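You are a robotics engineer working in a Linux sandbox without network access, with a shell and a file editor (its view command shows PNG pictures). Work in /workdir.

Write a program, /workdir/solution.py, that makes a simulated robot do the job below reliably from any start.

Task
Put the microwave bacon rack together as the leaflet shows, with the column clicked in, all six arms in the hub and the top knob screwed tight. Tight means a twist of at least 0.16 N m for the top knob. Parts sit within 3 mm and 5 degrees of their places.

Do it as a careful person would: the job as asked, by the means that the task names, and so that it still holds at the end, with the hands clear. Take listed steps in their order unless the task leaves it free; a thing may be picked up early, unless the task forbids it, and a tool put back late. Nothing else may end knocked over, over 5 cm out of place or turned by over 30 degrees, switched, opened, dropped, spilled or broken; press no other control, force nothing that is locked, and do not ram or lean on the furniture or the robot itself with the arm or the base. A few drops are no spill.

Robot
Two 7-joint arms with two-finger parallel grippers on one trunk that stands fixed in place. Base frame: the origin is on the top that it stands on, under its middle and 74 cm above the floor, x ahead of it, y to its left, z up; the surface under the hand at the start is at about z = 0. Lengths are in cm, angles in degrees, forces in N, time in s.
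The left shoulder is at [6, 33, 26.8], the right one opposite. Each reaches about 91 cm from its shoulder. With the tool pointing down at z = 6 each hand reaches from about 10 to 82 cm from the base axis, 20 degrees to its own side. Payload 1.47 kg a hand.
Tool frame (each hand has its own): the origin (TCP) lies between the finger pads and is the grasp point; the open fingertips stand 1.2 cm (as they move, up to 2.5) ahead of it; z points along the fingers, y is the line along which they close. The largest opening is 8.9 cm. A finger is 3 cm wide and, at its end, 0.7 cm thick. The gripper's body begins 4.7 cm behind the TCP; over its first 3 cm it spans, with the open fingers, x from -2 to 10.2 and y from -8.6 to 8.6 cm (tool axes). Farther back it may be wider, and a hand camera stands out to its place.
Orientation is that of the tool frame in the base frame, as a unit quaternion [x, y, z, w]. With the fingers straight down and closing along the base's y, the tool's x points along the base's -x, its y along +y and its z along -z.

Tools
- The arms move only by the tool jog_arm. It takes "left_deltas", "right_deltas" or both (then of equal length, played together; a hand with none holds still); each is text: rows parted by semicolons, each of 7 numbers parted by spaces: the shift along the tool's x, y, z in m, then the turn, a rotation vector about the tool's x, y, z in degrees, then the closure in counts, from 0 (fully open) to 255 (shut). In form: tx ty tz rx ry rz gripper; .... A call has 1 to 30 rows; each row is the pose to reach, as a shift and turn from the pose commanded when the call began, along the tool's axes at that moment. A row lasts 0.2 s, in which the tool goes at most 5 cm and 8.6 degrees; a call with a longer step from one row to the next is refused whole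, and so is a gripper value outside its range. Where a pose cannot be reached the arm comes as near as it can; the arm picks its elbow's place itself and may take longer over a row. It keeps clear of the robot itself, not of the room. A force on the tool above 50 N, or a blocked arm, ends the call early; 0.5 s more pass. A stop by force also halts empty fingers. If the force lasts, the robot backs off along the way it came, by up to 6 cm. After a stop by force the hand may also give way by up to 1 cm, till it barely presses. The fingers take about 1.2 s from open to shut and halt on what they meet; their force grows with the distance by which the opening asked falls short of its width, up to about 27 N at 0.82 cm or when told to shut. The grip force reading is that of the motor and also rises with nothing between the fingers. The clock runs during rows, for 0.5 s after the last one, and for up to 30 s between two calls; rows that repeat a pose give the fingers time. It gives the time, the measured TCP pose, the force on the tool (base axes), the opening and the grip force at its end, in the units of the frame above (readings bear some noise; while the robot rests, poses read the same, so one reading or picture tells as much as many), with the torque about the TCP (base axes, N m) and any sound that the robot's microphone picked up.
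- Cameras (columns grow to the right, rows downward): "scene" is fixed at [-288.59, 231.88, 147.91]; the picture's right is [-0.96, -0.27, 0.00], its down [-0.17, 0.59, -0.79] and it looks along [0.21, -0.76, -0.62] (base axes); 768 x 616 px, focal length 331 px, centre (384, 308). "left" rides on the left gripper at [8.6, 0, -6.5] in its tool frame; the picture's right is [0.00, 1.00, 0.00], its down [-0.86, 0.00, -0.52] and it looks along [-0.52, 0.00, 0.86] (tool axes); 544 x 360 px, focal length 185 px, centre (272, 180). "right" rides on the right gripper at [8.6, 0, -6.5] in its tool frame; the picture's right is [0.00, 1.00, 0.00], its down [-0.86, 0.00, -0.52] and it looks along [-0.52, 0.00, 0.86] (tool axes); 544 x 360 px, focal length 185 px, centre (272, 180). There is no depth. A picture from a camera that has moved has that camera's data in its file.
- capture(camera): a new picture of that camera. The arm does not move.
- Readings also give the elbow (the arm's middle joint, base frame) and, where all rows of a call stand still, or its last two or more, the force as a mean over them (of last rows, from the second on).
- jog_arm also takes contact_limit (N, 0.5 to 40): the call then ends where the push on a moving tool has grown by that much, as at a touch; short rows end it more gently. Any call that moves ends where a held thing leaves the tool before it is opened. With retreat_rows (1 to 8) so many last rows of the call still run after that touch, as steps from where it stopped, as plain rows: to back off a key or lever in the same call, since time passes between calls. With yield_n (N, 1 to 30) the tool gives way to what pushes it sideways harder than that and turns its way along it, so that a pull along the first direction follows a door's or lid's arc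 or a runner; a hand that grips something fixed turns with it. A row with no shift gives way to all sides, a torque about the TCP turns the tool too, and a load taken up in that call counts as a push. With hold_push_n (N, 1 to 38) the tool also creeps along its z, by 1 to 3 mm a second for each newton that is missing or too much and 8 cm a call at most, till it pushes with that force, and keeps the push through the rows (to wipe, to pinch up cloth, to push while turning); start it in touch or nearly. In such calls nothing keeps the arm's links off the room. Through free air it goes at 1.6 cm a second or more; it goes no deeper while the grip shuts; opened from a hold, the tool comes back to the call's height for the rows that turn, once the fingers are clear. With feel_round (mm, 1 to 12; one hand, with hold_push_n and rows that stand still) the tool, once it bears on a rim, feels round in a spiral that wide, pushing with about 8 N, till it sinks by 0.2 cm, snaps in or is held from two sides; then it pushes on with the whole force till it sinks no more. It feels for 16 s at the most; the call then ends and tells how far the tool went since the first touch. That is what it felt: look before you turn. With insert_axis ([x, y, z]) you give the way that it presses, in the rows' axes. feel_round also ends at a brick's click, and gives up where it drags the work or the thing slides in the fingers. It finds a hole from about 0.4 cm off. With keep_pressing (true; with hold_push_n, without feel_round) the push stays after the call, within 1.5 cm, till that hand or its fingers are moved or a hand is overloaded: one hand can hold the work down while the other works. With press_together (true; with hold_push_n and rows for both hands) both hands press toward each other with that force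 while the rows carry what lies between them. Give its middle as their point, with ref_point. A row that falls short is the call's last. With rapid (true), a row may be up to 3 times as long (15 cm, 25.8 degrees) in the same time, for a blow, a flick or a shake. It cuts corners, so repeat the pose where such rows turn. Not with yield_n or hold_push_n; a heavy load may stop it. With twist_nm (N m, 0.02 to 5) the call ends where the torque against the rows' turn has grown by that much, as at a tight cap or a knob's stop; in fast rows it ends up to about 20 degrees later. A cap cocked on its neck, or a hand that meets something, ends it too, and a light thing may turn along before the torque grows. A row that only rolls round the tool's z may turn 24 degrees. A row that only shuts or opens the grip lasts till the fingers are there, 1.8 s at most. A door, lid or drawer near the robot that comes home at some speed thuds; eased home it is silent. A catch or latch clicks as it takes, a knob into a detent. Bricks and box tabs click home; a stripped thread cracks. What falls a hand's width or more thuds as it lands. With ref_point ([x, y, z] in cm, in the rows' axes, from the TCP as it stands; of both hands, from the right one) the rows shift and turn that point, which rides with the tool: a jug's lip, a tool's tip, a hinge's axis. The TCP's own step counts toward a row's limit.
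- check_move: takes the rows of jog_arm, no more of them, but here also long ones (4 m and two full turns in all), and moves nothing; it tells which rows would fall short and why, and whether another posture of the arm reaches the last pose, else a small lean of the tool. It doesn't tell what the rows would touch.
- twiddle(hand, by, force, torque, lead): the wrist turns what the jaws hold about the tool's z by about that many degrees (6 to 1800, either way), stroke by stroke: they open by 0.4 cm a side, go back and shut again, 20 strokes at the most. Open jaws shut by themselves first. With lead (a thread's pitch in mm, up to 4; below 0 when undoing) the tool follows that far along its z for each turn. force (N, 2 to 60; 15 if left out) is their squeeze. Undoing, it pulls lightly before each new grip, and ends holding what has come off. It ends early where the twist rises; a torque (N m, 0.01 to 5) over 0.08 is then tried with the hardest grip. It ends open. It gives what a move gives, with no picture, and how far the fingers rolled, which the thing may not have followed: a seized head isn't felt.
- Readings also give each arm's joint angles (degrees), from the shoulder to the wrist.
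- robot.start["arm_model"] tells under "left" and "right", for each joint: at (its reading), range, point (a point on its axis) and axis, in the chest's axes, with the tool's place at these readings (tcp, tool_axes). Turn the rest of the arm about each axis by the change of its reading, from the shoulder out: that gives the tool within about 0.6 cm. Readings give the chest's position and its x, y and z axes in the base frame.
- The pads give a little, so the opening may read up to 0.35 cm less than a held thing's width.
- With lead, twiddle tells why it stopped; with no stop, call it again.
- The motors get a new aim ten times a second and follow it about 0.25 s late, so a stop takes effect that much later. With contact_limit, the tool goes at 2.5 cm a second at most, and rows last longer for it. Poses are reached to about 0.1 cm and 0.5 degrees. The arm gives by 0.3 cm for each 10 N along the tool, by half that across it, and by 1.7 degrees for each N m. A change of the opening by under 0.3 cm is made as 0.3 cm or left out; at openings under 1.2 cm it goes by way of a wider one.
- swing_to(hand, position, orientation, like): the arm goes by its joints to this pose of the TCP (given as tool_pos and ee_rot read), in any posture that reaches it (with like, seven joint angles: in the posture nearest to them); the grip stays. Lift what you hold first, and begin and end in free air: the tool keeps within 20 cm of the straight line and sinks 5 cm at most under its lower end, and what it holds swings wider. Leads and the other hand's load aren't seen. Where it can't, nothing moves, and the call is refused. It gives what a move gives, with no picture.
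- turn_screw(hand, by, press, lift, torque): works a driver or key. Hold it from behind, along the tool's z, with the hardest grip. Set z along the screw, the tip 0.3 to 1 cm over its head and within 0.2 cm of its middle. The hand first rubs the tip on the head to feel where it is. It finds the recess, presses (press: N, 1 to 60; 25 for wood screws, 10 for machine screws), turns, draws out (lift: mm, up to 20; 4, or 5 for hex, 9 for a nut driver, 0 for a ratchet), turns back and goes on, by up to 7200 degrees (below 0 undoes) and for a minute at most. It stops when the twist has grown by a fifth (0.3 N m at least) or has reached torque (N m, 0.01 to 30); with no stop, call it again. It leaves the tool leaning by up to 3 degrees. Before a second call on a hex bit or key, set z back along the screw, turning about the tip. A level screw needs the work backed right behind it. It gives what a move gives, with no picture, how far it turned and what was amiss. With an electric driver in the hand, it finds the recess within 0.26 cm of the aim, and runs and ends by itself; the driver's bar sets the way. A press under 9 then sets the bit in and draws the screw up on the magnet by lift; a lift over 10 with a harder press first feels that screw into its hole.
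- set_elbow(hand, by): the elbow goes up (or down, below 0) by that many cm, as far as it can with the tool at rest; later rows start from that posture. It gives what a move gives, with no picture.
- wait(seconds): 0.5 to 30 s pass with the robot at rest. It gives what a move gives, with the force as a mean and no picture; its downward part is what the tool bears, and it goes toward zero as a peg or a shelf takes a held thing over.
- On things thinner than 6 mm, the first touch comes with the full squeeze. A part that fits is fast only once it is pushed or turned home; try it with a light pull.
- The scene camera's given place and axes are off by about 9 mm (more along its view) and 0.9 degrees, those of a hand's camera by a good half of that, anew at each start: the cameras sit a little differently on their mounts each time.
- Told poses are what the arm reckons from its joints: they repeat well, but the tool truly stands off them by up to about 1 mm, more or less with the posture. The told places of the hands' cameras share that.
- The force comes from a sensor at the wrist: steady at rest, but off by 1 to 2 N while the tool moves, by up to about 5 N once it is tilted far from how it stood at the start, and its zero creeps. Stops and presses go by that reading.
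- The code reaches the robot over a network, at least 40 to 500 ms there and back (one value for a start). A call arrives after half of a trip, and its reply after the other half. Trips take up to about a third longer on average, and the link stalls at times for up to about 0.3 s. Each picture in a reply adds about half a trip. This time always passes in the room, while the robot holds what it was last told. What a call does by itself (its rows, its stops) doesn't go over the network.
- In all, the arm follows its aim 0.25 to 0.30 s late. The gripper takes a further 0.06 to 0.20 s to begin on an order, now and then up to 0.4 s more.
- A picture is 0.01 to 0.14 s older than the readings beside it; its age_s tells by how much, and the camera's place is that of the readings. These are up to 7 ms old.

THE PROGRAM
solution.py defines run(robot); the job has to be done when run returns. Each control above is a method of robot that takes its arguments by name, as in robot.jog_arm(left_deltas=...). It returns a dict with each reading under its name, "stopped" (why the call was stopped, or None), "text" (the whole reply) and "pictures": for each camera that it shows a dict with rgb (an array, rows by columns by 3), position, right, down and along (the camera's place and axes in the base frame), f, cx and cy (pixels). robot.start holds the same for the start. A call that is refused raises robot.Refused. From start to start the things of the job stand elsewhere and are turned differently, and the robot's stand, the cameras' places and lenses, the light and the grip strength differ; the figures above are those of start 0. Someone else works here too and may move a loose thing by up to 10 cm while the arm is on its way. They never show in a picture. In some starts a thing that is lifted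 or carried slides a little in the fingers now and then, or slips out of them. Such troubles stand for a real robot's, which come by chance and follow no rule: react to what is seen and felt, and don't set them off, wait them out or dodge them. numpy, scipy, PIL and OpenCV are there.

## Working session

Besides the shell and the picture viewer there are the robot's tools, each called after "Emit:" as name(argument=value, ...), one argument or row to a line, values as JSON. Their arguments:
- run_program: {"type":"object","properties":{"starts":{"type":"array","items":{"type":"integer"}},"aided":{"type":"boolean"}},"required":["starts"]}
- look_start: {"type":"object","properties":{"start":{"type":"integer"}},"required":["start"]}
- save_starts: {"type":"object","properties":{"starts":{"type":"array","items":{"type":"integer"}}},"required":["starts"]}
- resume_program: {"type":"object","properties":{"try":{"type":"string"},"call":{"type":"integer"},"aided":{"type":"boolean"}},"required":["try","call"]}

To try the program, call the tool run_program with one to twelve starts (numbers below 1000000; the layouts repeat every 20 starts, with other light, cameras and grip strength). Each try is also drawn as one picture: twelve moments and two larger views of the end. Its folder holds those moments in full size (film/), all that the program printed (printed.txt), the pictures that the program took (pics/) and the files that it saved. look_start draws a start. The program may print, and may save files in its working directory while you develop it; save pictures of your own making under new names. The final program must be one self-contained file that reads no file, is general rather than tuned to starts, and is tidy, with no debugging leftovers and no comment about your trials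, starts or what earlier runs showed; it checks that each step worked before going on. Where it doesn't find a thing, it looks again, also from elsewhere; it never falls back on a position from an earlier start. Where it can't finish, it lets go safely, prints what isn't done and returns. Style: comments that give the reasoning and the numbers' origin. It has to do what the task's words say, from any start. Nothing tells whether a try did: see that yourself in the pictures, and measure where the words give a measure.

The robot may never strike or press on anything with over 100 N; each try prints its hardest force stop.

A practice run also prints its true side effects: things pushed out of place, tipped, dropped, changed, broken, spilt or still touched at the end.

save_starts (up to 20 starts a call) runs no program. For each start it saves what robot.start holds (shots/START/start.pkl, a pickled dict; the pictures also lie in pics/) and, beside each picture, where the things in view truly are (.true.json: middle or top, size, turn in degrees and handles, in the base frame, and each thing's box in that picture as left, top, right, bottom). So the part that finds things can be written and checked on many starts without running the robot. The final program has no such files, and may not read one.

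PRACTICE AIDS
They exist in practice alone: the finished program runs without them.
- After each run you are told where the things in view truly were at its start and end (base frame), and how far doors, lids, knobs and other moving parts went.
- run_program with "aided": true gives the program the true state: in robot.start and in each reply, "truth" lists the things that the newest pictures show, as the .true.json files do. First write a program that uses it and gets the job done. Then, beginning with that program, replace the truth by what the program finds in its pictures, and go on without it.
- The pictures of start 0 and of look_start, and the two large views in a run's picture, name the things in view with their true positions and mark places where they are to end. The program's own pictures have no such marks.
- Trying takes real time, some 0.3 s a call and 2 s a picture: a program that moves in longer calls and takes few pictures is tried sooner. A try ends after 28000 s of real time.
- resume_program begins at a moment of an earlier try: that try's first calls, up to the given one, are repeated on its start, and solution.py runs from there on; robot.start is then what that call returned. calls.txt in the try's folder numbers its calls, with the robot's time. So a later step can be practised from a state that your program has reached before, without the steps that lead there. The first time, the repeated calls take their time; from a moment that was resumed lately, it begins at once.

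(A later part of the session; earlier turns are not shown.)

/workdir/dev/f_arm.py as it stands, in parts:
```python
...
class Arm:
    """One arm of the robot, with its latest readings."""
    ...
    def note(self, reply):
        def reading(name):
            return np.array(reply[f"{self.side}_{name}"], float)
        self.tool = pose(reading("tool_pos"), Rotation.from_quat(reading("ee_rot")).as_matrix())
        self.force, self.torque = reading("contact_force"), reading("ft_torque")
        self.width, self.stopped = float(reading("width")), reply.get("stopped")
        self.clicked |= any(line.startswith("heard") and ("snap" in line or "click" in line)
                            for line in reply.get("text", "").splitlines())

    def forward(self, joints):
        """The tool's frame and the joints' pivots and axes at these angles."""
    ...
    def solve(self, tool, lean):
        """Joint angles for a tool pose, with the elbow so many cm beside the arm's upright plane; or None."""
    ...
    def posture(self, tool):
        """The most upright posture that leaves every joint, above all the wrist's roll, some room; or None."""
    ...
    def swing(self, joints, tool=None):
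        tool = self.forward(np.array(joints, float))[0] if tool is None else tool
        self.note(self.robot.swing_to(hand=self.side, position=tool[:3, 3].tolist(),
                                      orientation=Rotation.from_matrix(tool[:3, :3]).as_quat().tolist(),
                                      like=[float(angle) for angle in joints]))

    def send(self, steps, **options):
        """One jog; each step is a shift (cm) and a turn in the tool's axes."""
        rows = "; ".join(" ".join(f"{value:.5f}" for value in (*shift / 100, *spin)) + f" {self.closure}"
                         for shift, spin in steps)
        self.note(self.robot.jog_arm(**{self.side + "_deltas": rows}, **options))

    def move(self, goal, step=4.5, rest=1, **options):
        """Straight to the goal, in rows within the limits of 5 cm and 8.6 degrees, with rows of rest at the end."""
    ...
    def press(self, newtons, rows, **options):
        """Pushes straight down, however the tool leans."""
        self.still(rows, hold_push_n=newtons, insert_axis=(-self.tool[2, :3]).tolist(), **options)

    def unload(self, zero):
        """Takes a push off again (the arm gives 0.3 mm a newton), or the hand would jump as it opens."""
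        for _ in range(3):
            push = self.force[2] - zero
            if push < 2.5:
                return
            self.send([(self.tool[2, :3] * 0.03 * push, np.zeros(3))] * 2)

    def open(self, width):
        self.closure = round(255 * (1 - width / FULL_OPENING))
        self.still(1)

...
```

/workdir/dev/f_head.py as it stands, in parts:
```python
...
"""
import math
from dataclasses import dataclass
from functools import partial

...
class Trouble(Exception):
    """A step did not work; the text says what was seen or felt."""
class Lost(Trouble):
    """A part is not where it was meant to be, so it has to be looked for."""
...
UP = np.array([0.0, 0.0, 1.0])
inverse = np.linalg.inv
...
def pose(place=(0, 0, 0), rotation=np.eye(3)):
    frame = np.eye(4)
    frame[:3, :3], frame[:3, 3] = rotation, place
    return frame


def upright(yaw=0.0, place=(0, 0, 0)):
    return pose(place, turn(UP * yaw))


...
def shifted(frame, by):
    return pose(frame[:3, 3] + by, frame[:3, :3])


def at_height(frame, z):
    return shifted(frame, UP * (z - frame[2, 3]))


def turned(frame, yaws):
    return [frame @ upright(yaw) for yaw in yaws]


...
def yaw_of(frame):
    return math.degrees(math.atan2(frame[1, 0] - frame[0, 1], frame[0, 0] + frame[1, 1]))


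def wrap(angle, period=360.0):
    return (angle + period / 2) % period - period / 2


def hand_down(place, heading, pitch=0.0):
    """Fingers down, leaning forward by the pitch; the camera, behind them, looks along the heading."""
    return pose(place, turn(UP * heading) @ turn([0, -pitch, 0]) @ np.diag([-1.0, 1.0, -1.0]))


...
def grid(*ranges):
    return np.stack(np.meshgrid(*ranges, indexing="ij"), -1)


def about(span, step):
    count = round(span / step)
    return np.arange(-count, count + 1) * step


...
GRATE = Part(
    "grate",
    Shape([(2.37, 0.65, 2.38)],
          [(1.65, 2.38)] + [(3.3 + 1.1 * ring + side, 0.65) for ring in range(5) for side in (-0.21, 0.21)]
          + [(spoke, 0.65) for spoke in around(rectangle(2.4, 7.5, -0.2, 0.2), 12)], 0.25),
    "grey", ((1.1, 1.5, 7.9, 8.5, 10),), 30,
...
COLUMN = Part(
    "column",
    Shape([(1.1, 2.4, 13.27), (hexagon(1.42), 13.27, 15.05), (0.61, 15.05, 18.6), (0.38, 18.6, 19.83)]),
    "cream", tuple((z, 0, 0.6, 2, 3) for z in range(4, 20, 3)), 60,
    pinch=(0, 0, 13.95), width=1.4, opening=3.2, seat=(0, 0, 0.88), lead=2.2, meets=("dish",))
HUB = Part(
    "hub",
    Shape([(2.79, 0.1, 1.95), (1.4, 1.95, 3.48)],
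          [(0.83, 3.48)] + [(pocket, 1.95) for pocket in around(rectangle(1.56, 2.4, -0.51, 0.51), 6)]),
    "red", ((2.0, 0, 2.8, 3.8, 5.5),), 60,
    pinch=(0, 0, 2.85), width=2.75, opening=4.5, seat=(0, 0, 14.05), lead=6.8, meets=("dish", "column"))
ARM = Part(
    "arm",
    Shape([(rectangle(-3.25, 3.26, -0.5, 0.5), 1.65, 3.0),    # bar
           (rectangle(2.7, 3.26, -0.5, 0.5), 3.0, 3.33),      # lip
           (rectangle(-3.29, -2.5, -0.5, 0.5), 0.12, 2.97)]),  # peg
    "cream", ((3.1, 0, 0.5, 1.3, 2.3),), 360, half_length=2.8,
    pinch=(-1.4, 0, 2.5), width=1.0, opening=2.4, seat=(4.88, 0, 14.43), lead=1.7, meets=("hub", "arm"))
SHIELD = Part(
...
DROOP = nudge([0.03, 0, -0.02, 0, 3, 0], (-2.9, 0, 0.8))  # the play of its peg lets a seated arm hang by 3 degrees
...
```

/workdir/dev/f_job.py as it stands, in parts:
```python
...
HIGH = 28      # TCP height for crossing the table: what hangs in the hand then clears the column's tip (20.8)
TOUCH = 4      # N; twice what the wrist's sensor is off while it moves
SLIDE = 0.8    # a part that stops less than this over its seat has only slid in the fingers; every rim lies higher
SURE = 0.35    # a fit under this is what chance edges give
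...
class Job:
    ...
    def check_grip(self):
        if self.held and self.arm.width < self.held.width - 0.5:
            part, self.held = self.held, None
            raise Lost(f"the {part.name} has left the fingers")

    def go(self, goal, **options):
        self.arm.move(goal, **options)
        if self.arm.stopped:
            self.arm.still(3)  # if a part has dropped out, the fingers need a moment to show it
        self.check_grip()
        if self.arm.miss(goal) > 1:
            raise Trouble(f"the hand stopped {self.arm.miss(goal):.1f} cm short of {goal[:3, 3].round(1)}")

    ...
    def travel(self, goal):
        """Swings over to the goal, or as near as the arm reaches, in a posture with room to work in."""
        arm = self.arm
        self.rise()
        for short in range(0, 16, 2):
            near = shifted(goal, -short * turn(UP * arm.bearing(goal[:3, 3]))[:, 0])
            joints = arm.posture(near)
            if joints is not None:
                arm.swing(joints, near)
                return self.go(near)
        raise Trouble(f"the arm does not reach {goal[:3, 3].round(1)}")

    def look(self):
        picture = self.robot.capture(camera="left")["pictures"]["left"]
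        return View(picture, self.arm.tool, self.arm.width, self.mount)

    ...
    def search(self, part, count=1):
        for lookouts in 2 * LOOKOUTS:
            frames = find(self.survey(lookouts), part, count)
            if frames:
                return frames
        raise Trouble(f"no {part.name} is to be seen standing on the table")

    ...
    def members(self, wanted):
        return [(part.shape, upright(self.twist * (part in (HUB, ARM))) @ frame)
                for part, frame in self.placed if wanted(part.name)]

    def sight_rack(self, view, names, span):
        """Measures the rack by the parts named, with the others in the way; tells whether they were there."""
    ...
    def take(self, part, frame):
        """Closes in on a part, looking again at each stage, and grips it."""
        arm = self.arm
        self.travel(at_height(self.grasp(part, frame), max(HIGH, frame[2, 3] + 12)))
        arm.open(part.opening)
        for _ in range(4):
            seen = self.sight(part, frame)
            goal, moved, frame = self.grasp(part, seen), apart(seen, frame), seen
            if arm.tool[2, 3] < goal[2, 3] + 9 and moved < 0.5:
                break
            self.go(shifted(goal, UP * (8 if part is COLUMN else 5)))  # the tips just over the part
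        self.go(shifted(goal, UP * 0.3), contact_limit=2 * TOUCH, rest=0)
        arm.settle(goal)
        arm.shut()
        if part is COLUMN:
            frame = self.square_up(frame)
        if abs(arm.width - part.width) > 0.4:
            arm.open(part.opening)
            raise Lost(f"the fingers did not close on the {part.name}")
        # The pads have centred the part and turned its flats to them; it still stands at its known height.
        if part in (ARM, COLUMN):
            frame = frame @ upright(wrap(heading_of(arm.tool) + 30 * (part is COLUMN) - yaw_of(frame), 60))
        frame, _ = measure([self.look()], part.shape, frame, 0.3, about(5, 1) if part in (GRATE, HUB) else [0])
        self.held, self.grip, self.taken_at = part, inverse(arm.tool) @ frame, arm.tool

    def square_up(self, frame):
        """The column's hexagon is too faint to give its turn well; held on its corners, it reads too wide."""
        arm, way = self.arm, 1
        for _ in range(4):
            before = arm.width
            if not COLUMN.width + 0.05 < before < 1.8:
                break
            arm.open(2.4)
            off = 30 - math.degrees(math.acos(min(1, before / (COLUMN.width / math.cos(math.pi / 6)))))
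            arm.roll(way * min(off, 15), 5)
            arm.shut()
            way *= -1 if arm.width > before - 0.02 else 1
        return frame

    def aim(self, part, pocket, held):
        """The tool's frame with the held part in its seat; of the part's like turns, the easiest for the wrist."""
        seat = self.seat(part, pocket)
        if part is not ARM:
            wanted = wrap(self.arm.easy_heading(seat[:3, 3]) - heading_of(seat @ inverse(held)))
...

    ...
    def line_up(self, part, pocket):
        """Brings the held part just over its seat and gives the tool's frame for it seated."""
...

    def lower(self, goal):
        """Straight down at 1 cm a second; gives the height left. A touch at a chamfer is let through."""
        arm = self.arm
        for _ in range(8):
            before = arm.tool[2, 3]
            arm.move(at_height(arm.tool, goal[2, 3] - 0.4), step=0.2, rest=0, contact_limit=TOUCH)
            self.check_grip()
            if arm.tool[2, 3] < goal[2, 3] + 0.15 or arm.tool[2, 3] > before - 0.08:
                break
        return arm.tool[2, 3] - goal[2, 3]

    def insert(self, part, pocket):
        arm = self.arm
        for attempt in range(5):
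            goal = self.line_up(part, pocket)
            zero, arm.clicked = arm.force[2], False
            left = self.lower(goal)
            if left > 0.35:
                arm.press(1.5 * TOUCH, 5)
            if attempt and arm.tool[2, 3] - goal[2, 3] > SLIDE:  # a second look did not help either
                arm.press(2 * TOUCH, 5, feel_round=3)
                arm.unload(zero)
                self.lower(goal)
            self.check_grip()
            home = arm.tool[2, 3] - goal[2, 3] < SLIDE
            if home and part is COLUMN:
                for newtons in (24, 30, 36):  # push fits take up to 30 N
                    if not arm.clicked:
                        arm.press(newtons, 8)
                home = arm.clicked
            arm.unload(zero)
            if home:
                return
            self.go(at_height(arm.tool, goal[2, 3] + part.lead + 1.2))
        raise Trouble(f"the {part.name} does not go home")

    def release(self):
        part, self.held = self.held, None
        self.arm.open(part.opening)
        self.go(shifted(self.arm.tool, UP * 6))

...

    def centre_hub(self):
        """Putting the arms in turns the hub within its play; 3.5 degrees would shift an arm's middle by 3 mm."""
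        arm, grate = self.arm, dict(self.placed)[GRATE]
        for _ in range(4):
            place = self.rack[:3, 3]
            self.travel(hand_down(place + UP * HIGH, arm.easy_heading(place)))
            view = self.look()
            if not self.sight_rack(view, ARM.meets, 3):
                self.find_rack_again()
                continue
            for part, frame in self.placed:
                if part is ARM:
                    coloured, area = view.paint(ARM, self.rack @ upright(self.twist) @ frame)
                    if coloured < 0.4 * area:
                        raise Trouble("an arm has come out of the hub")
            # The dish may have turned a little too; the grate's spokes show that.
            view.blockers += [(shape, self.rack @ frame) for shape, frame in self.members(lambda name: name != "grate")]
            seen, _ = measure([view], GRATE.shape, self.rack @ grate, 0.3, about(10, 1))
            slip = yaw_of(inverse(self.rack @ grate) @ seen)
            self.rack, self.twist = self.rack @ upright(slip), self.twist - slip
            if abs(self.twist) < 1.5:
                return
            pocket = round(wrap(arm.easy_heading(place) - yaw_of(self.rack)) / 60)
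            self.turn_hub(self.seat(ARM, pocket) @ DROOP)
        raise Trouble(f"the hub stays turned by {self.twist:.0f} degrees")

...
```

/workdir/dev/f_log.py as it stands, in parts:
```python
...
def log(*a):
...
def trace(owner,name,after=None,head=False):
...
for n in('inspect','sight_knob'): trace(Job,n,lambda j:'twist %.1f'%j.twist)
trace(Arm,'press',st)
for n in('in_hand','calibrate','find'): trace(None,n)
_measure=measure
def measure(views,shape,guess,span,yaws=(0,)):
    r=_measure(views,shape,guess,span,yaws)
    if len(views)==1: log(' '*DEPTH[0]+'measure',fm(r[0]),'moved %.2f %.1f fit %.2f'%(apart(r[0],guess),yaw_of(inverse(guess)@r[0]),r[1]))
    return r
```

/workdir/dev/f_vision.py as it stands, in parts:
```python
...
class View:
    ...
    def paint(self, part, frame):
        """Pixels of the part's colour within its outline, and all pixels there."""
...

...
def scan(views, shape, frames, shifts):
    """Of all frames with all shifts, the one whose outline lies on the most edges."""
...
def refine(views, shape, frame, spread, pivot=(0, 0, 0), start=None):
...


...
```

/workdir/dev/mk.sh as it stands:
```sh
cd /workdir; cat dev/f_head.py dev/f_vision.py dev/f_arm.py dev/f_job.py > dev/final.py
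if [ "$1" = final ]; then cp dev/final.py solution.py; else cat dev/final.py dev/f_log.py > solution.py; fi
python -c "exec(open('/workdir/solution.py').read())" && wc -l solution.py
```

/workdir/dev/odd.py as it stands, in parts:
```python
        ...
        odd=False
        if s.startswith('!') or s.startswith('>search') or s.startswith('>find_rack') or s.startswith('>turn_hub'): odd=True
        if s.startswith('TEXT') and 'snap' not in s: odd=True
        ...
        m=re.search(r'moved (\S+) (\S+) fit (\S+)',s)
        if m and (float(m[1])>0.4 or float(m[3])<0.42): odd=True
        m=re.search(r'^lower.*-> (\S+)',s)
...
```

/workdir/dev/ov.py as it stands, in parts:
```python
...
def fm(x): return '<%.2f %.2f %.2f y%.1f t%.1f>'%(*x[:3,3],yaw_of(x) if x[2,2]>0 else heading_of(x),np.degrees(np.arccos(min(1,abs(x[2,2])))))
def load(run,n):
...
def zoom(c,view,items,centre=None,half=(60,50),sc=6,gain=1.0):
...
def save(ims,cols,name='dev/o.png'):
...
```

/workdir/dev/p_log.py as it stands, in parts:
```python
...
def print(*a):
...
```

Emit:
resume_program(
  try="runs/022_start25",
  call=204,
)

```text
start 25: the program ran to its end; ended at 292 s after 3 calls; force stops 0; side effects: bacon arm3 is still touched; picture: runs/023_start25/film.png
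truly, at the start (base frame, cm): drip dish middle [23.9, 24.8, 1.5], turned -76.0 degrees; round grate middle [26.1, 58.7, 1.7], turned -90.0 degrees; rack hub middle [20.5, 44.7, 2.2], turned -90.0 degrees; rack arm middle [33.6, -13.2, 2.1], turned -85.0 degrees; rack arm middle [29.6, -13.6, 2.1], turned -85.0 degrees; rack arm middle [25.6, -14.0, 2.1], turned -85.0 degrees; rack arm middle [21.6, -14.4, 2.1], turned -85.0 degrees; splatter shield middle [22.3, 0.1, 2.5], turned -85.0 degrees; rack column middle [31.0, 44.0, 10.4], turned -90.0 degrees; bacon rack leaflet middle [50.3, 24.9, 13.3], turned -91.0 degrees; second bacon rack tray middle [22.7, -4.5, 1.0], turned -85.0 degrees; first bacon rack tray middle [22.5, 53.5, 1.3], turned -90.0 degrees
truly, at the end (base frame, cm): drip dish middle [23.9, 24.8, 1.5], turned -76.0 degrees; round grate middle [24.1, 24.7, 2.0], turned -166.0 degrees; rack hub middle [24.0, 24.8, 15.8], turned -135.0 degrees; rack arm middle [27.5, 28.3, 16.0], turned 45.0 degrees; rack arm middle [29.6, -13.6, 2.1], turned -85.0 degrees; rack arm middle [20.5, 21.3, 16.0], turned -135.0 degrees; rack arm middle [21.7, -14.3, 25.3], turned -85.0 degrees; splatter shield middle [22.3, 0.1, 2.5], turned -85.0 degrees; rack column middle [23.9, 24.8, 10.8], turned -135.0 degrees; second bacon rack tray middle [22.7, -4.5, 1.0], turned -85.0 degrees
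[151.6, 18.1, -89.5, 105.9, 18.4, 74.9, 152.4] [ 21.6 -12.9  28. ] -84.73323720601971
[[-175. -116. -175.   -3. -175.  -95. -175.]
 [ 175.  118.  175.  181.  175.  178.  175.]]
[24.8 21.6 28. ] -75.40000000000002
0 [ 31.2 -53.6  -0.  149.4  -0.   84.2 135.8]
4 [ 40.8 -54.   -6.3 149.3  -5.1  84.5 142.2]
-4 [ 21.7 -54.    6.3 149.3   5.1  84.5 129.5]
8 [ 50.4 -55.2 -12.5 149.1 -10.2  85.6 148.6]
-8 [ 12.1 -55.2  12.5 149.1  10.2  85.6 123.1]
12 [ 60.  -57.3 -18.3 148.7 -15.4  87.3 155.2]
-12 [  2.5 -57.3  18.3 148.7  15.4  87.3 116.5]
posture [ 31.2 -53.6  -0.  149.4  -0.   84.2 135.8]
direct refused it found no way there; nothing moved
mid refused it found no way there; nothing moved
then refused it found no way there; nothing moved
```

```bash
cd /workdir; cat > dev/r4.py <<'E'
exec(open('/workdir/dev/ov.py').read())
class R: start=pickle.load(open('/workdir/shots/5/start.pkl','rb'))
arm=Arm(R,'left')
a=np.array([151.6, 18.1, -89.5, 105.9, 18.4, 74.9, 152.4]);b=np.array([31.2,-53.6,0,149.4,0,84.2,135.8])
for t in np.linspace(0,1,11):
    f,p,_=arm.forward(a+(b-a)*t);print('%.1f'%t,fm(f),p[3],p[5])
g=hand_down([21.56,-12.99,28],-84.7)
for lean in (0,4,-4,8,-8,12,-12,16,-16): print(lean,arm.solve(g,lean))
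print(arm.posture(g))
g=hand_down([21.56,-12.99,4.85],-84.7)
for lean in (0,4,-4,8,-8,12,-12,16,-16): print(lean,arm.solve(g,lean))
E
python dev/r4.py
```

```text
0.0 <21.63 -12.89 28.00 y-84.7 t0.4> [ 0.44 24.04 54.63] [17.4  -6.65 52.7 ]
0.1 <24.11 -8.94 24.43 y-82.3 t8.8> [ 4.47 24.92 55.4 ] [23.15 -4.29 49.81]
0.2 <25.28 -5.18 22.63 y-80.7 t16.1> [ 7.76 27.14 55.93] [27.33 -0.92 48.01]
0.3 <25.72 -1.73 22.32 y-80.4 t21.4> [ 9.91 30.41 56.19] [30.06  3.04 47.33]
0.4 <25.82 1.50 23.11 y-81.2 t24.7> [10.64 34.29 56.17] [31.45  7.33 47.62]
0.5 <25.78 4.66 24.50 y-82.7 t25.7> [ 9.81 38.31 55.84] [31.6  11.72 48.65]
0.6 <25.65 7.87 26.05 y-84.0 t24.5> [ 7.43 41.92 55.16] [30.56 15.98 50.07]
0.7 <25.44 11.16 27.35 y-84.1 t21.1> [ 3.7  44.63 54.11] [28.4  19.81 51.5 ]
0.8 <25.19 14.52 28.15 y-82.7 t15.7> [-1.05 45.99 52.64] [25.36 22.85 52.59]
0.9 <24.96 17.97 28.34 y-79.7 t8.6> [-6.32 45.7  50.75] [21.81 24.81 53.04]
1.0 <24.80 21.63 27.97 y-75.4 t0.0> [-11.53  43.61  48.41] [18.3  25.57 52.65]
0 [ 71.3    1.47   0.03 106.62   0.    71.91 166.6 ]
4 [ -6.71   8.85  82.4  106.46  -9.2   72.58 173.65]
-4 [149.34   8.85 -82.39 106.45   9.2   72.58 159.54]
8 [  -9.08   17.8    89.48  106.    -18.48   74.62 -179.29]
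-8 [151.71  17.8  -89.46 105.99  18.49  74.62 152.49]
12 [ 172.04  -27.46  -86.17  105.25  -28.04   78.26 -172.18]
-12 [-29.4  -27.46  86.18 105.23  28.04  78.26 145.38]
16 [ 174.61  -38.54  -81.69  104.14  -38.31   84.05 -164.85]
-16 [-31.98 -38.55  81.7  104.12  38.32  84.05 138.04]
[151.71  17.8  -89.46 105.99  18.49  74.62 152.49]
0 [ 71.32  19.22   0.01 124.88   0.    35.9  166.6 ]
4 [ 48.08  20.97  23.39 124.58 -13.69  36.84 176.39]
-4 [ 94.56  20.97 -23.38 124.58  13.71  36.84 156.81]
8 [  30.41   25.67   41.56  123.75  -26.79   39.63 -174.44]
-8 [112.23  25.68 -41.55 123.74  26.78  39.63 147.63]
12 [  18.52   32.5    54.6   122.61  -38.91   44.22 -166.28]
-12 [124.11  32.5  -54.59 122.6   38.9   44.22 139.47]
16 [  10.57   41.18   64.57  121.33  -50.18   50.74 -159.24]
-16 [132.07  41.19 -64.57 121.31  50.18  50.74 132.44]
```

```bash
cd /workdir; for p in grate column hub shield knob; do echo -n "$p: "; grep -h "inspect ($p" runs/02[12]_*/log.txt | sed 's/.*> \(.*\)) twist.*/\1/' | tr '\n' ' '; echo; done; echo -n "arm: "; grep -h "inspect (arm" runs/02[12]_*/log.txt | sed 's/.*> \(.*\)) twist.*/\1/' | tr '\n' ' '; echo; grep -h sight_knob runs/02[12]_*/log.txt | awk '{printf "%s ",$6}'; echo; for r in runs/02[12]_*; do grep -A24 '>fit (column' $r/log.txt | grep -E 'square_up|line_up|lower|press' | cut -c1-170; done
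export OMP_NUM_THREADS=1 OPENBLAS_NUM_THREADS=1; cat > dev/r5.py <<'E'
exec(open('/workdir/dev/ov.py').read())
ims=[]
for run,n,part,pocket in (('021_start0',31,ARM,0),('021_start0',43,ARM,1),('022_start21',19,COLUMN,0)):
    c,v=load(run,n); print(c['name'])
    seat=c['rack']@upright(60*pocket+c['twist']*(part is ARM))@pose(part.seat)@(DROOP if part is ARM else pose())
    ims.append(zoom(c,v,[(part.shape,seat)],half=(35,70),sc=6,gain=1.2))
save(ims,3)
E
python dev/r5.py
```

```text
grate: 0.07 0.11 0.06 -0.01 0.05 0.08 0.09 0.12 0.02 
column: 0.19 0.27 0.06 0.05 0.07 0.14 0.24 0.23 0.06 
hub: 0.05 -0.08 0.03 -0.02 0.02 0.10 0.15 0.03 0.11 
shield: 0.04 -0.05 0.15 0.02 0.12 0.05 0.02 0.10 
knob: -0.00 0.11 0.03 0.04 0.11 0.09 -0.09 0.03 
arm: -0.46 -0.02 -0.47 -0.32 -0.45 -0.03 0.08 0.04 0.10 0.02 -0.45 -0.42 0.02 -0.37 -0.01 -0.54 -0.51 -0.32 -0.05 -0.39 0.03 -0.06 -0.08 -0.41 -0.03 0.03 -0.48 -0.43 -0.45 0.00 -0.07 0.00 0.04 -0.37 0.08 -0.49 -0.37 -0.48 -0.42 -0.02 0.10 0.10 -0.47 -0.46 -0.39 -0.05 0.05 0.03 -0.40 -0.04 -0.00 
20.31 19.54 20.40 19.62 20.31 19.55 20.33 19.62 20.37 19.63 20.31 19.55 20.31 19.59 20.33 19.60 
  square_up (<40.25 42.51 0.45 y28.5 t0.0>)  -> <40.25 42.51 0.45 y28.5 t0.0> <40.25 42.49 16.27 y178.9 t0.0> F[ 0.  -0.1  0.1] T0.00 w1.39 
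 line_up (column 0)  -> <32.79 23.49 16.70 y172.1 t0.4> <32.78 23.51 19.28 y172.0 t0.4> F[ 0.1  0.  -0.6] T0.01 w1.39 
 lower (<32.79 23.49 16.70 y172.1 t0.4>)  -> 0.12 <32.90 23.45 16.82 y172.0 t0.4> F[-0.2  0.2  0.5] T0.00 w1.39 STOP
 press (24 8)  -> None <33.10 23.36 16.69 y172.0 t0.2> F[-7.7  0.9 24.5] T0.03 w1.39 
  square_up (<35.93 39.00 0.45 y-32.6 t0.0>)  -> <35.93 39.00 0.45 y-32.6 t0.0> <35.97 38.97 16.36 y177.6 t0.3> F[-0.6  0.2  0. ] T0.01 w1.39 
 line_up (column 0)  -> <33.15 19.88 16.79 y128.8 t0.9> <33.09 19.87 19.22 y128.6 t1.3> F[-0.1  0.1 -0.6] T0.01 w1.39 
 lower (<33.15 19.88 16.79 y128.8 t0.9>)  -> 0.09 <33.21 19.85 16.88 y128.7 t1.0> F[-0.4  0.4  0.9] T0.01 w1.39 STOP
 press (24 8)  -> None <33.42 19.72 16.76 y128.7 t0.6> F[-4.7  4.6 24. ] T0.02 w1.39 
  square_up (<40.94 38.94 0.45 y-32.0 t0.0>)  -> <40.94 38.94 0.45 y-32.0 t0.0> <40.93 38.95 16.23 y178.1 t0.2> F[0.3 0.3 0.5] T0.02 w1.39 
 line_up (column 0)  -> <36.40 19.91 16.75 y150.3 t0.3> <36.41 20.00 19.21 y150.5 t0.2> F[ 0.3  0.5 -0.3] T0.02 w1.39 
 lower (<36.40 19.91 16.75 y150.3 t0.3>)  -> 0.02 <36.46 19.97 16.77 y150.5 t0.2> F[-0.1  0.8  0.8] T0.02 w1.39 STOP
 press (24 8)  -> None <36.71 19.79 16.64 y150.5 t0.8> F[-4.7  3.4 22.7] T0.01 w1.39 
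  square_up (<35.17 38.60 0.45 y26.8 t0.0>)  -> <35.17 38.60 0.45 y26.8 t0.0> <35.18 38.62 16.31 y177.0 t0.0> F[-0.2  0.   0. ] T0.00 w1.41 
 line_up (column 0)  -> <31.39 20.44 16.78 y127.0 t0.2> <31.44 20.44 19.28 y126.9 t0.1> F[-0.6 -0.2 -0.4] T0.01 w1.41 
 lower (<31.39 20.44 16.78 y127.0 t0.2>)  -> 0.09 <31.42 20.48 16.87 y126.9 t0.1> F[-0.1 -0.3  0.7] T0.00 w1.41 STOP
 press (24 8)  -> None <31.68 20.29 16.71 y127.0 t0.4> F[-6.8  1.8 21.8] T0.02 w1.41 
  square_up (<40.96 44.00 0.45 y-31.6 t0.0>)  -> <40.96 44.00 0.45 y-31.6 t0.0> <40.99 43.99 16.29 y178.5 t0.0> F[ 0.  -0.1  0.1] T0.01 w1.41 
 line_up (column 0)  -> <26.48 24.60 16.72 y134.0 t0.1> <26.51 24.56 19.25 y134.5 t0.5> F[ 0.3 -0.1 -0.2] T0.01 w1.41 
 lower (<26.48 24.60 16.72 y134.0 t0.1>)  -> 0.10 <26.60 24.57 16.82 y134.5 t0.5> F[0.  0.2 0.9] T0.01 w1.41 STOP
 press (24 8)  -> None <26.78 24.42 16.68 y134.5 t0.3> F[-6.3  3.4 23.2] T0.01 w1.41 
  square_up (<31.01 43.95 0.45 y28.7 t0.0>)  -> <31.01 43.95 0.45 y28.7 t0.0> <30.97 43.96 16.34 y178.7 t0.5> F[-0.1  0.1  0.1] T0.01 w1.40 
 line_up (column 0)  -> <23.91 24.89 16.77 y134.1 t0.9> <23.91 24.90 19.27 y133.8 t1.0> F[ 0.   0.1 -0.5] T0.01 w1.40 
 lower (<23.91 24.89 16.77 y134.1 t0.9>)  -> 0.10 <23.96 24.90 16.87 y133.8 t1.0> F[0.  0.  0.5] T0.01 w1.40 STOP
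 press (24 8)  -> None <24.15 24.80 16.75 y134.0 t0.7> F[-7.6  5.3 25. ] T0.05 w1.40 
  square_up (<41.25 40.46 0.45 y28.4 t0.0>)  -> <41.25 40.46 0.45 y28.4 t0.0> <41.21 40.49 16.28 y178.7 t0.4> F[ 0.3  0.1 -0.2] T0.00 w1.39 
 line_up (column 0)  -> <36.58 22.89 16.69 y139.2 t0.4> <36.62 22.87 19.20 y139.3 t0.9> F[ 0.3  0.  -0.5] T0.00 w1.39 
 lower (<36.58 22.89 16.69 y139.2 t0.4>)  -> 0.15 <36.66 22.80 16.84 y139.3 t0.9> F[ 0.2 -0.2  0.7] T0.00 w1.39 STOP
 press (24 8)  -> None <36.84 22.74 16.70 y139.3 t0.6> F[-5.8  1.8 23.4] T0.02 w1.39 
  square_up (<41.20 42.10 0.45 y-26.5 t0.0>)  -> <41.20 42.10 0.45 y-26.5 t0.0> <41.20 42.15 16.36 y-176.4 t0.3> F[ 0.1  0.1 -0.4] T0.00 w1.40 
 line_up (column 0)  -> <36.15 22.77 16.79 y152.8 t0.6> <36.20 22.79 19.32 y152.3 t0.6> F[-0.3 -0.6 -0.9] T0.00 w1.40 
 lower (<36.15 22.77 16.79 y152.8 t0.6>)  -> 0.13 <36.21 22.79 16.92 y152.3 t0.6> F[-0.2 -0.1  0.1] T0.01 w1.40 STOP
 press (24 8)  -> None <36.48 22.65 16.77 y152.3 t0.3> F[-6.5  2.1 23.3] T0.00 w1.40 
  square_up (<35.99 39.00 0.45 y-34.7 t0.0>)  -> <35.99 39.00 0.45 y-34.7 t0.0> <35.98 38.99 16.31 y175.4 t0.3> F[-0.1  0.2  0.3] T0.01 w1.40 
 line_up (column 0)  -> <29.88 22.72 16.75 y179.9 t0.2> <29.84 22.73 19.23 y179.8 t0.4> F[ 0.   0.  -0.4] T0.00 w1.40 
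 lower (<29.88 22.72 16.75 y179.9 t0.2>)  -> 0.10 <29.95 22.76 16.85 y179.9 t0.3> F[-0.1  0.1  0.7] T0.00 w1.40 STOP
 press (24 8)  -> None <30.16 22.64 16.70 y179.9 t0.4> F[-5.5  4.5 23.7] T0.00 w1.40 
inspect
inspect
inspect
```

View /workdir/dev/o.png

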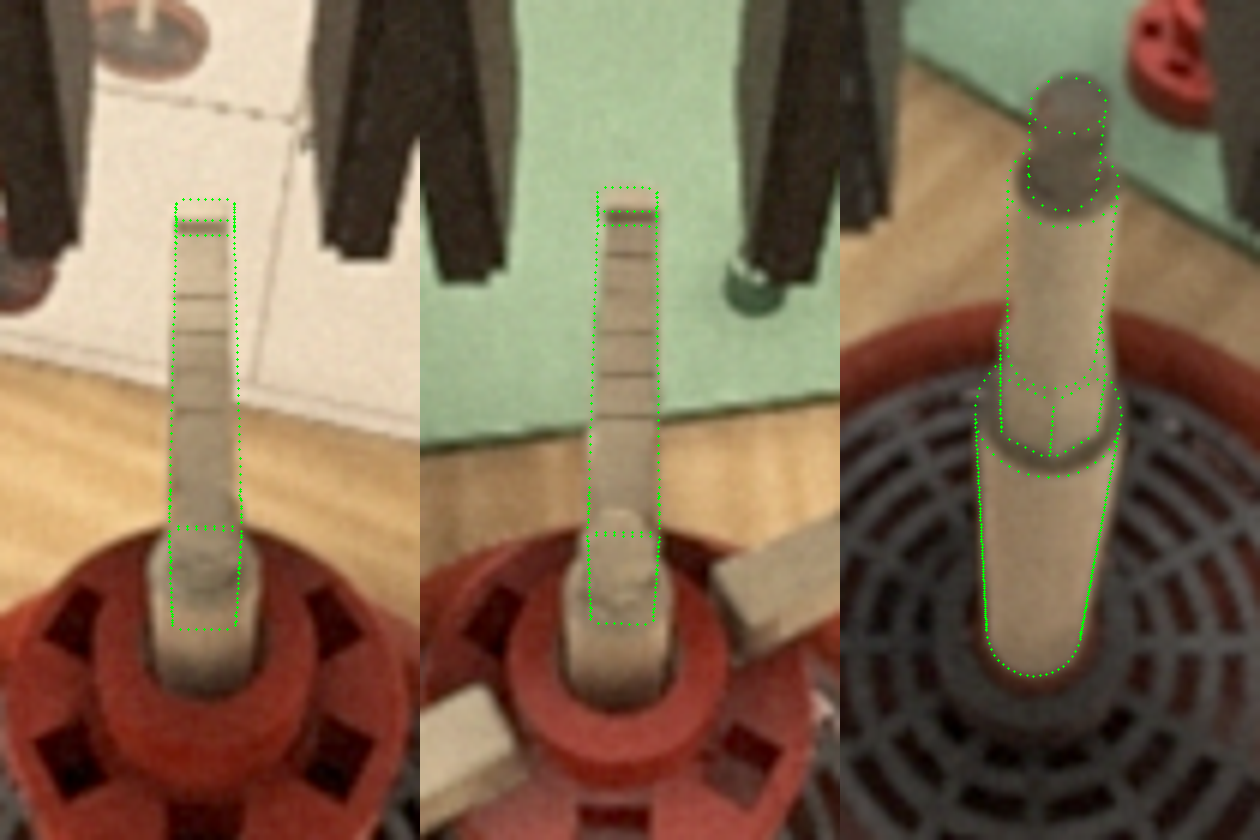

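```bash
cd /workdir; python - <<'E'
import re
def sub(f,a,b):
    s=open('dev/'+f).read(); assert s.count(a)==1,(f,a,s.count(a)); open('dev/'+f,'w').write(s.replace(a,b))
sub('f_arm.py','''        self.force, self.torque = reading("contact_force"), reading("ft_torque")
''','''        self.joints, self.force, self.torque = reading("joint angles"), reading("contact_force"), reading("ft_torque")
''')
sub('f_arm.py','''    def send(self, steps, **options):''','''    def dip(self, joints):
        """How far the tool would sink under its lower end in a swing to these angles."""
        heights = [self.forward(way)[0][2, 3] for way in np.linspace(self.joints, joints, 9)]
        return min(heights[0], heights[-1]) - min(heights)

    def swing_level(self, joints, tool):
        """From or to a leaning posture a swing may dip or be refused; then it goes by the upright ones at both ends."""
        if self.dip(joints) < 1:
            with suppress(self.robot.Refused):
                return self.swing(joints, tool)
        for end, roll in ((self.tool, self.joints[6]), (tool, joints[6])):
            straight = self.solve(end, 0)
            if straight is not None:
                self.swing([*straight[:6], roll])
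        self.swing(joints, tool)

    def send(self, steps, **options):''')
sub('f_head.py','import math\n','import math\nfrom contextlib import suppress\n')
sub('f_job.py','arm.swing(joints, near)','arm.swing_level(joints, near)')
sub('f_head.py','seat=(4.88, 0, 14.43), lead=1.7','seat=(4.88, 0, 14.43), lead=3.0')
sub('f_job.py','''            frame = self.square_up(frame)
''','''            self.square_up()
''')
sub('f_job.py','def square_up(self, frame):','def square_up(self):')
sub('f_job.py','''            way *= -1 if arm.width > before - 0.02 else 1
        return frame
''','''            way *= -1 if arm.width > before - 0.02 else 1
''')
sub('f_job.py','''        frame, _ = measure([self.look()], part.shape, frame, 0.3, about(5, 1) if part in (GRATE, HUB) else [0])
        self.held, self.grip, self.taken_at = part, inverse(arm.tool) @ frame, arm.tool
''','''        seen, _ = measure([self.look()], part.shape, frame, 0.3, about(5, 1) if part in (GRATE, HUB) else [0])
        if part is ARM:  # from this near, an error in the hand's height looks like a shift along the arm
            seen = seen @ pose([(inverse(seen) @ frame)[0, 3], 0, 0])
        self.held, self.grip, self.taken_at = part, inverse(arm.tool) @ seen, arm.tool
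''')
s=open('dev/f_job.py').read()
a=s.index('    def lower(self, goal):');b=s.index('    def centre_hub(self):')
s=s[:a]+'''    def lower(self, goal):
        """Down at 1 cm a second; gives the height left. Where a chamfer pushes the part aside, the hand follows."""
        arm, zero = self.arm, self.arm.force
        for _ in range(6):
            arm.move(at_height(arm.tool, goal[2, 3] - 0.4), step=0.2, rest=0, contact_limit=TOUCH)
            self.check_grip()
            if arm.tool[2, 3] < goal[2, 3] + 0.3:
                break
            arm.press(1.5 * TOUCH, 4)
            *aside, push = arm.force - zero
            if math.hypot(*aside) > 1:
                arm.move(shifted(arm.tool, 0.07 * np.r_[aside, 0] / math.hypot(*aside)))
            elif push > TOUCH:
                break
        return arm.tool[2, 3] - goal[2, 3]

    def insert(self, part, pocket):
        arm = self.arm
        for attempt in range(5):
            goal = self.line_up(part, pocket)
            zero, arm.clicked = arm.force[2], False
            left = self.lower(goal)
            if attempt and left > SLIDE:  # a second look did not help either
                arm.press(2 * TOUCH, 5, feel_round=3)
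                arm.unload(zero)
                left = self.lower(goal)
            home = left < SLIDE
            if home and part is COLUMN:
                for newtons in (24, 30, 36):  # push fits take up to 30 N
                    if not arm.clicked:
                        arm.press(newtons, 8)
                home = arm.clicked
            arm.unload(zero)
            if home:
                return
            self.go(at_height(arm.tool, goal[2, 3] + part.lead + 1.2))
        raise Trouble(f"the {part.name} does not go home")

    def release(self):
        part, self.held = self.held, None
        self.arm.open(part.opening)
        self.go(shifted(self.arm.tool, UP * 6))

    def inspect(self, part, pocket):
        """Where the part stands on the line over its seat, and how high over it."""
        view = self.look()
        if not self.sight_rack(view, ("dish",) if part is not ARM else part.meets, 0.6):
            self.sight_rack(view, part.meets, 0.6)
        view.blockers += [(shape, self.rack @ frame) for shape, frame in self.members(lambda name: name == "column")]
        seat = self.seat(part, pocket) @ (DROOP if part is ARM else pose())
        yaws = about(8, 1) if part in (GRATE, HUB) else [0]
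        frame = scan([view], part.shape, turned(seat, yaws), grid([0], [0], np.arange(-0.1, part.lead + 0.3, 0.05)))
        frame, fit = refine([view], part.shape, frame, (0.1, 0.1, 0.4, 0, 0, 3 * (len(yaws) > 1)))
        coloured, area = view.paint(part, frame)
        if fit < SURE or coloured < 0.25 * area:
            raise Lost(f"the {part.name} is not in its place")
        return frame, frame[2, 3] - seat[2, 3]

    def fit(self, part, pocket=0):
        """Fetches a part and seats it; one that has got away is looked for, one that sits high is seated anew."""
        frame, trouble = self.waiting[part].pop(0) if self.waiting[part] else None, None
        for _ in range(4):
            try:
                if frame is None:
                    frame, *self.waiting[part] = self.search(part, 6 if part is ARM else 1)
                self.take(part, frame)
                try:
                    self.insert(part, pocket)
                    self.release()
                except Lost:  # it may have dropped into its seat
                    self.arm.open(part.opening)
                    self.travel(at_height(self.aim(part, pocket, self.grip), HIGH + 2))
                frame, height = self.inspect(part, pocket)
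            except Lost as lost:
                frame, trouble = None, lost
                continue
            if self.arm.clicked if part is COLUMN else height < 0.3:  # seen from above, a column's height is vague
                in_rack = inverse(self.rack) @ frame
                if part is HUB:
                    self.twist = wrap(yaw_of(in_rack), 60)
                nominal = upright(60 * pocket) @ pose(part.seat) @ (DROOP if part is ARM else pose())
                self.placed.append((part, in_rack if part is GRATE else nominal))
                return
            trouble = Trouble(f"the {part.name} stays {height:.1f} cm over its seat")
        raise trouble

'''+s[b:]
open('dev/f_job.py','w').write(s)
s=open('dev/f_log.py').read()
s=s.replace("trace(Arm,'press',st)","""trace(Arm,'press',st)
_dip=Arm.dip
def dip(self,j):
    d=_dip(self,j)
    if d>0.7: log('   DIP %.1f'%d,self.joints,j)
    return d
Arm.dip=dip""")
open('dev/f_log.py','w').write(s)
E
sed -i "s/or s.startswith('>turn_hub')/or s.startswith('>turn_hub') or s.startswith('DIP')/; s/float(m\[1\])>0.4 or/float(m[1])>0.75 or/" dev/odd.py; sh dev/mk.sh
```

```text
1202 solution.py
```

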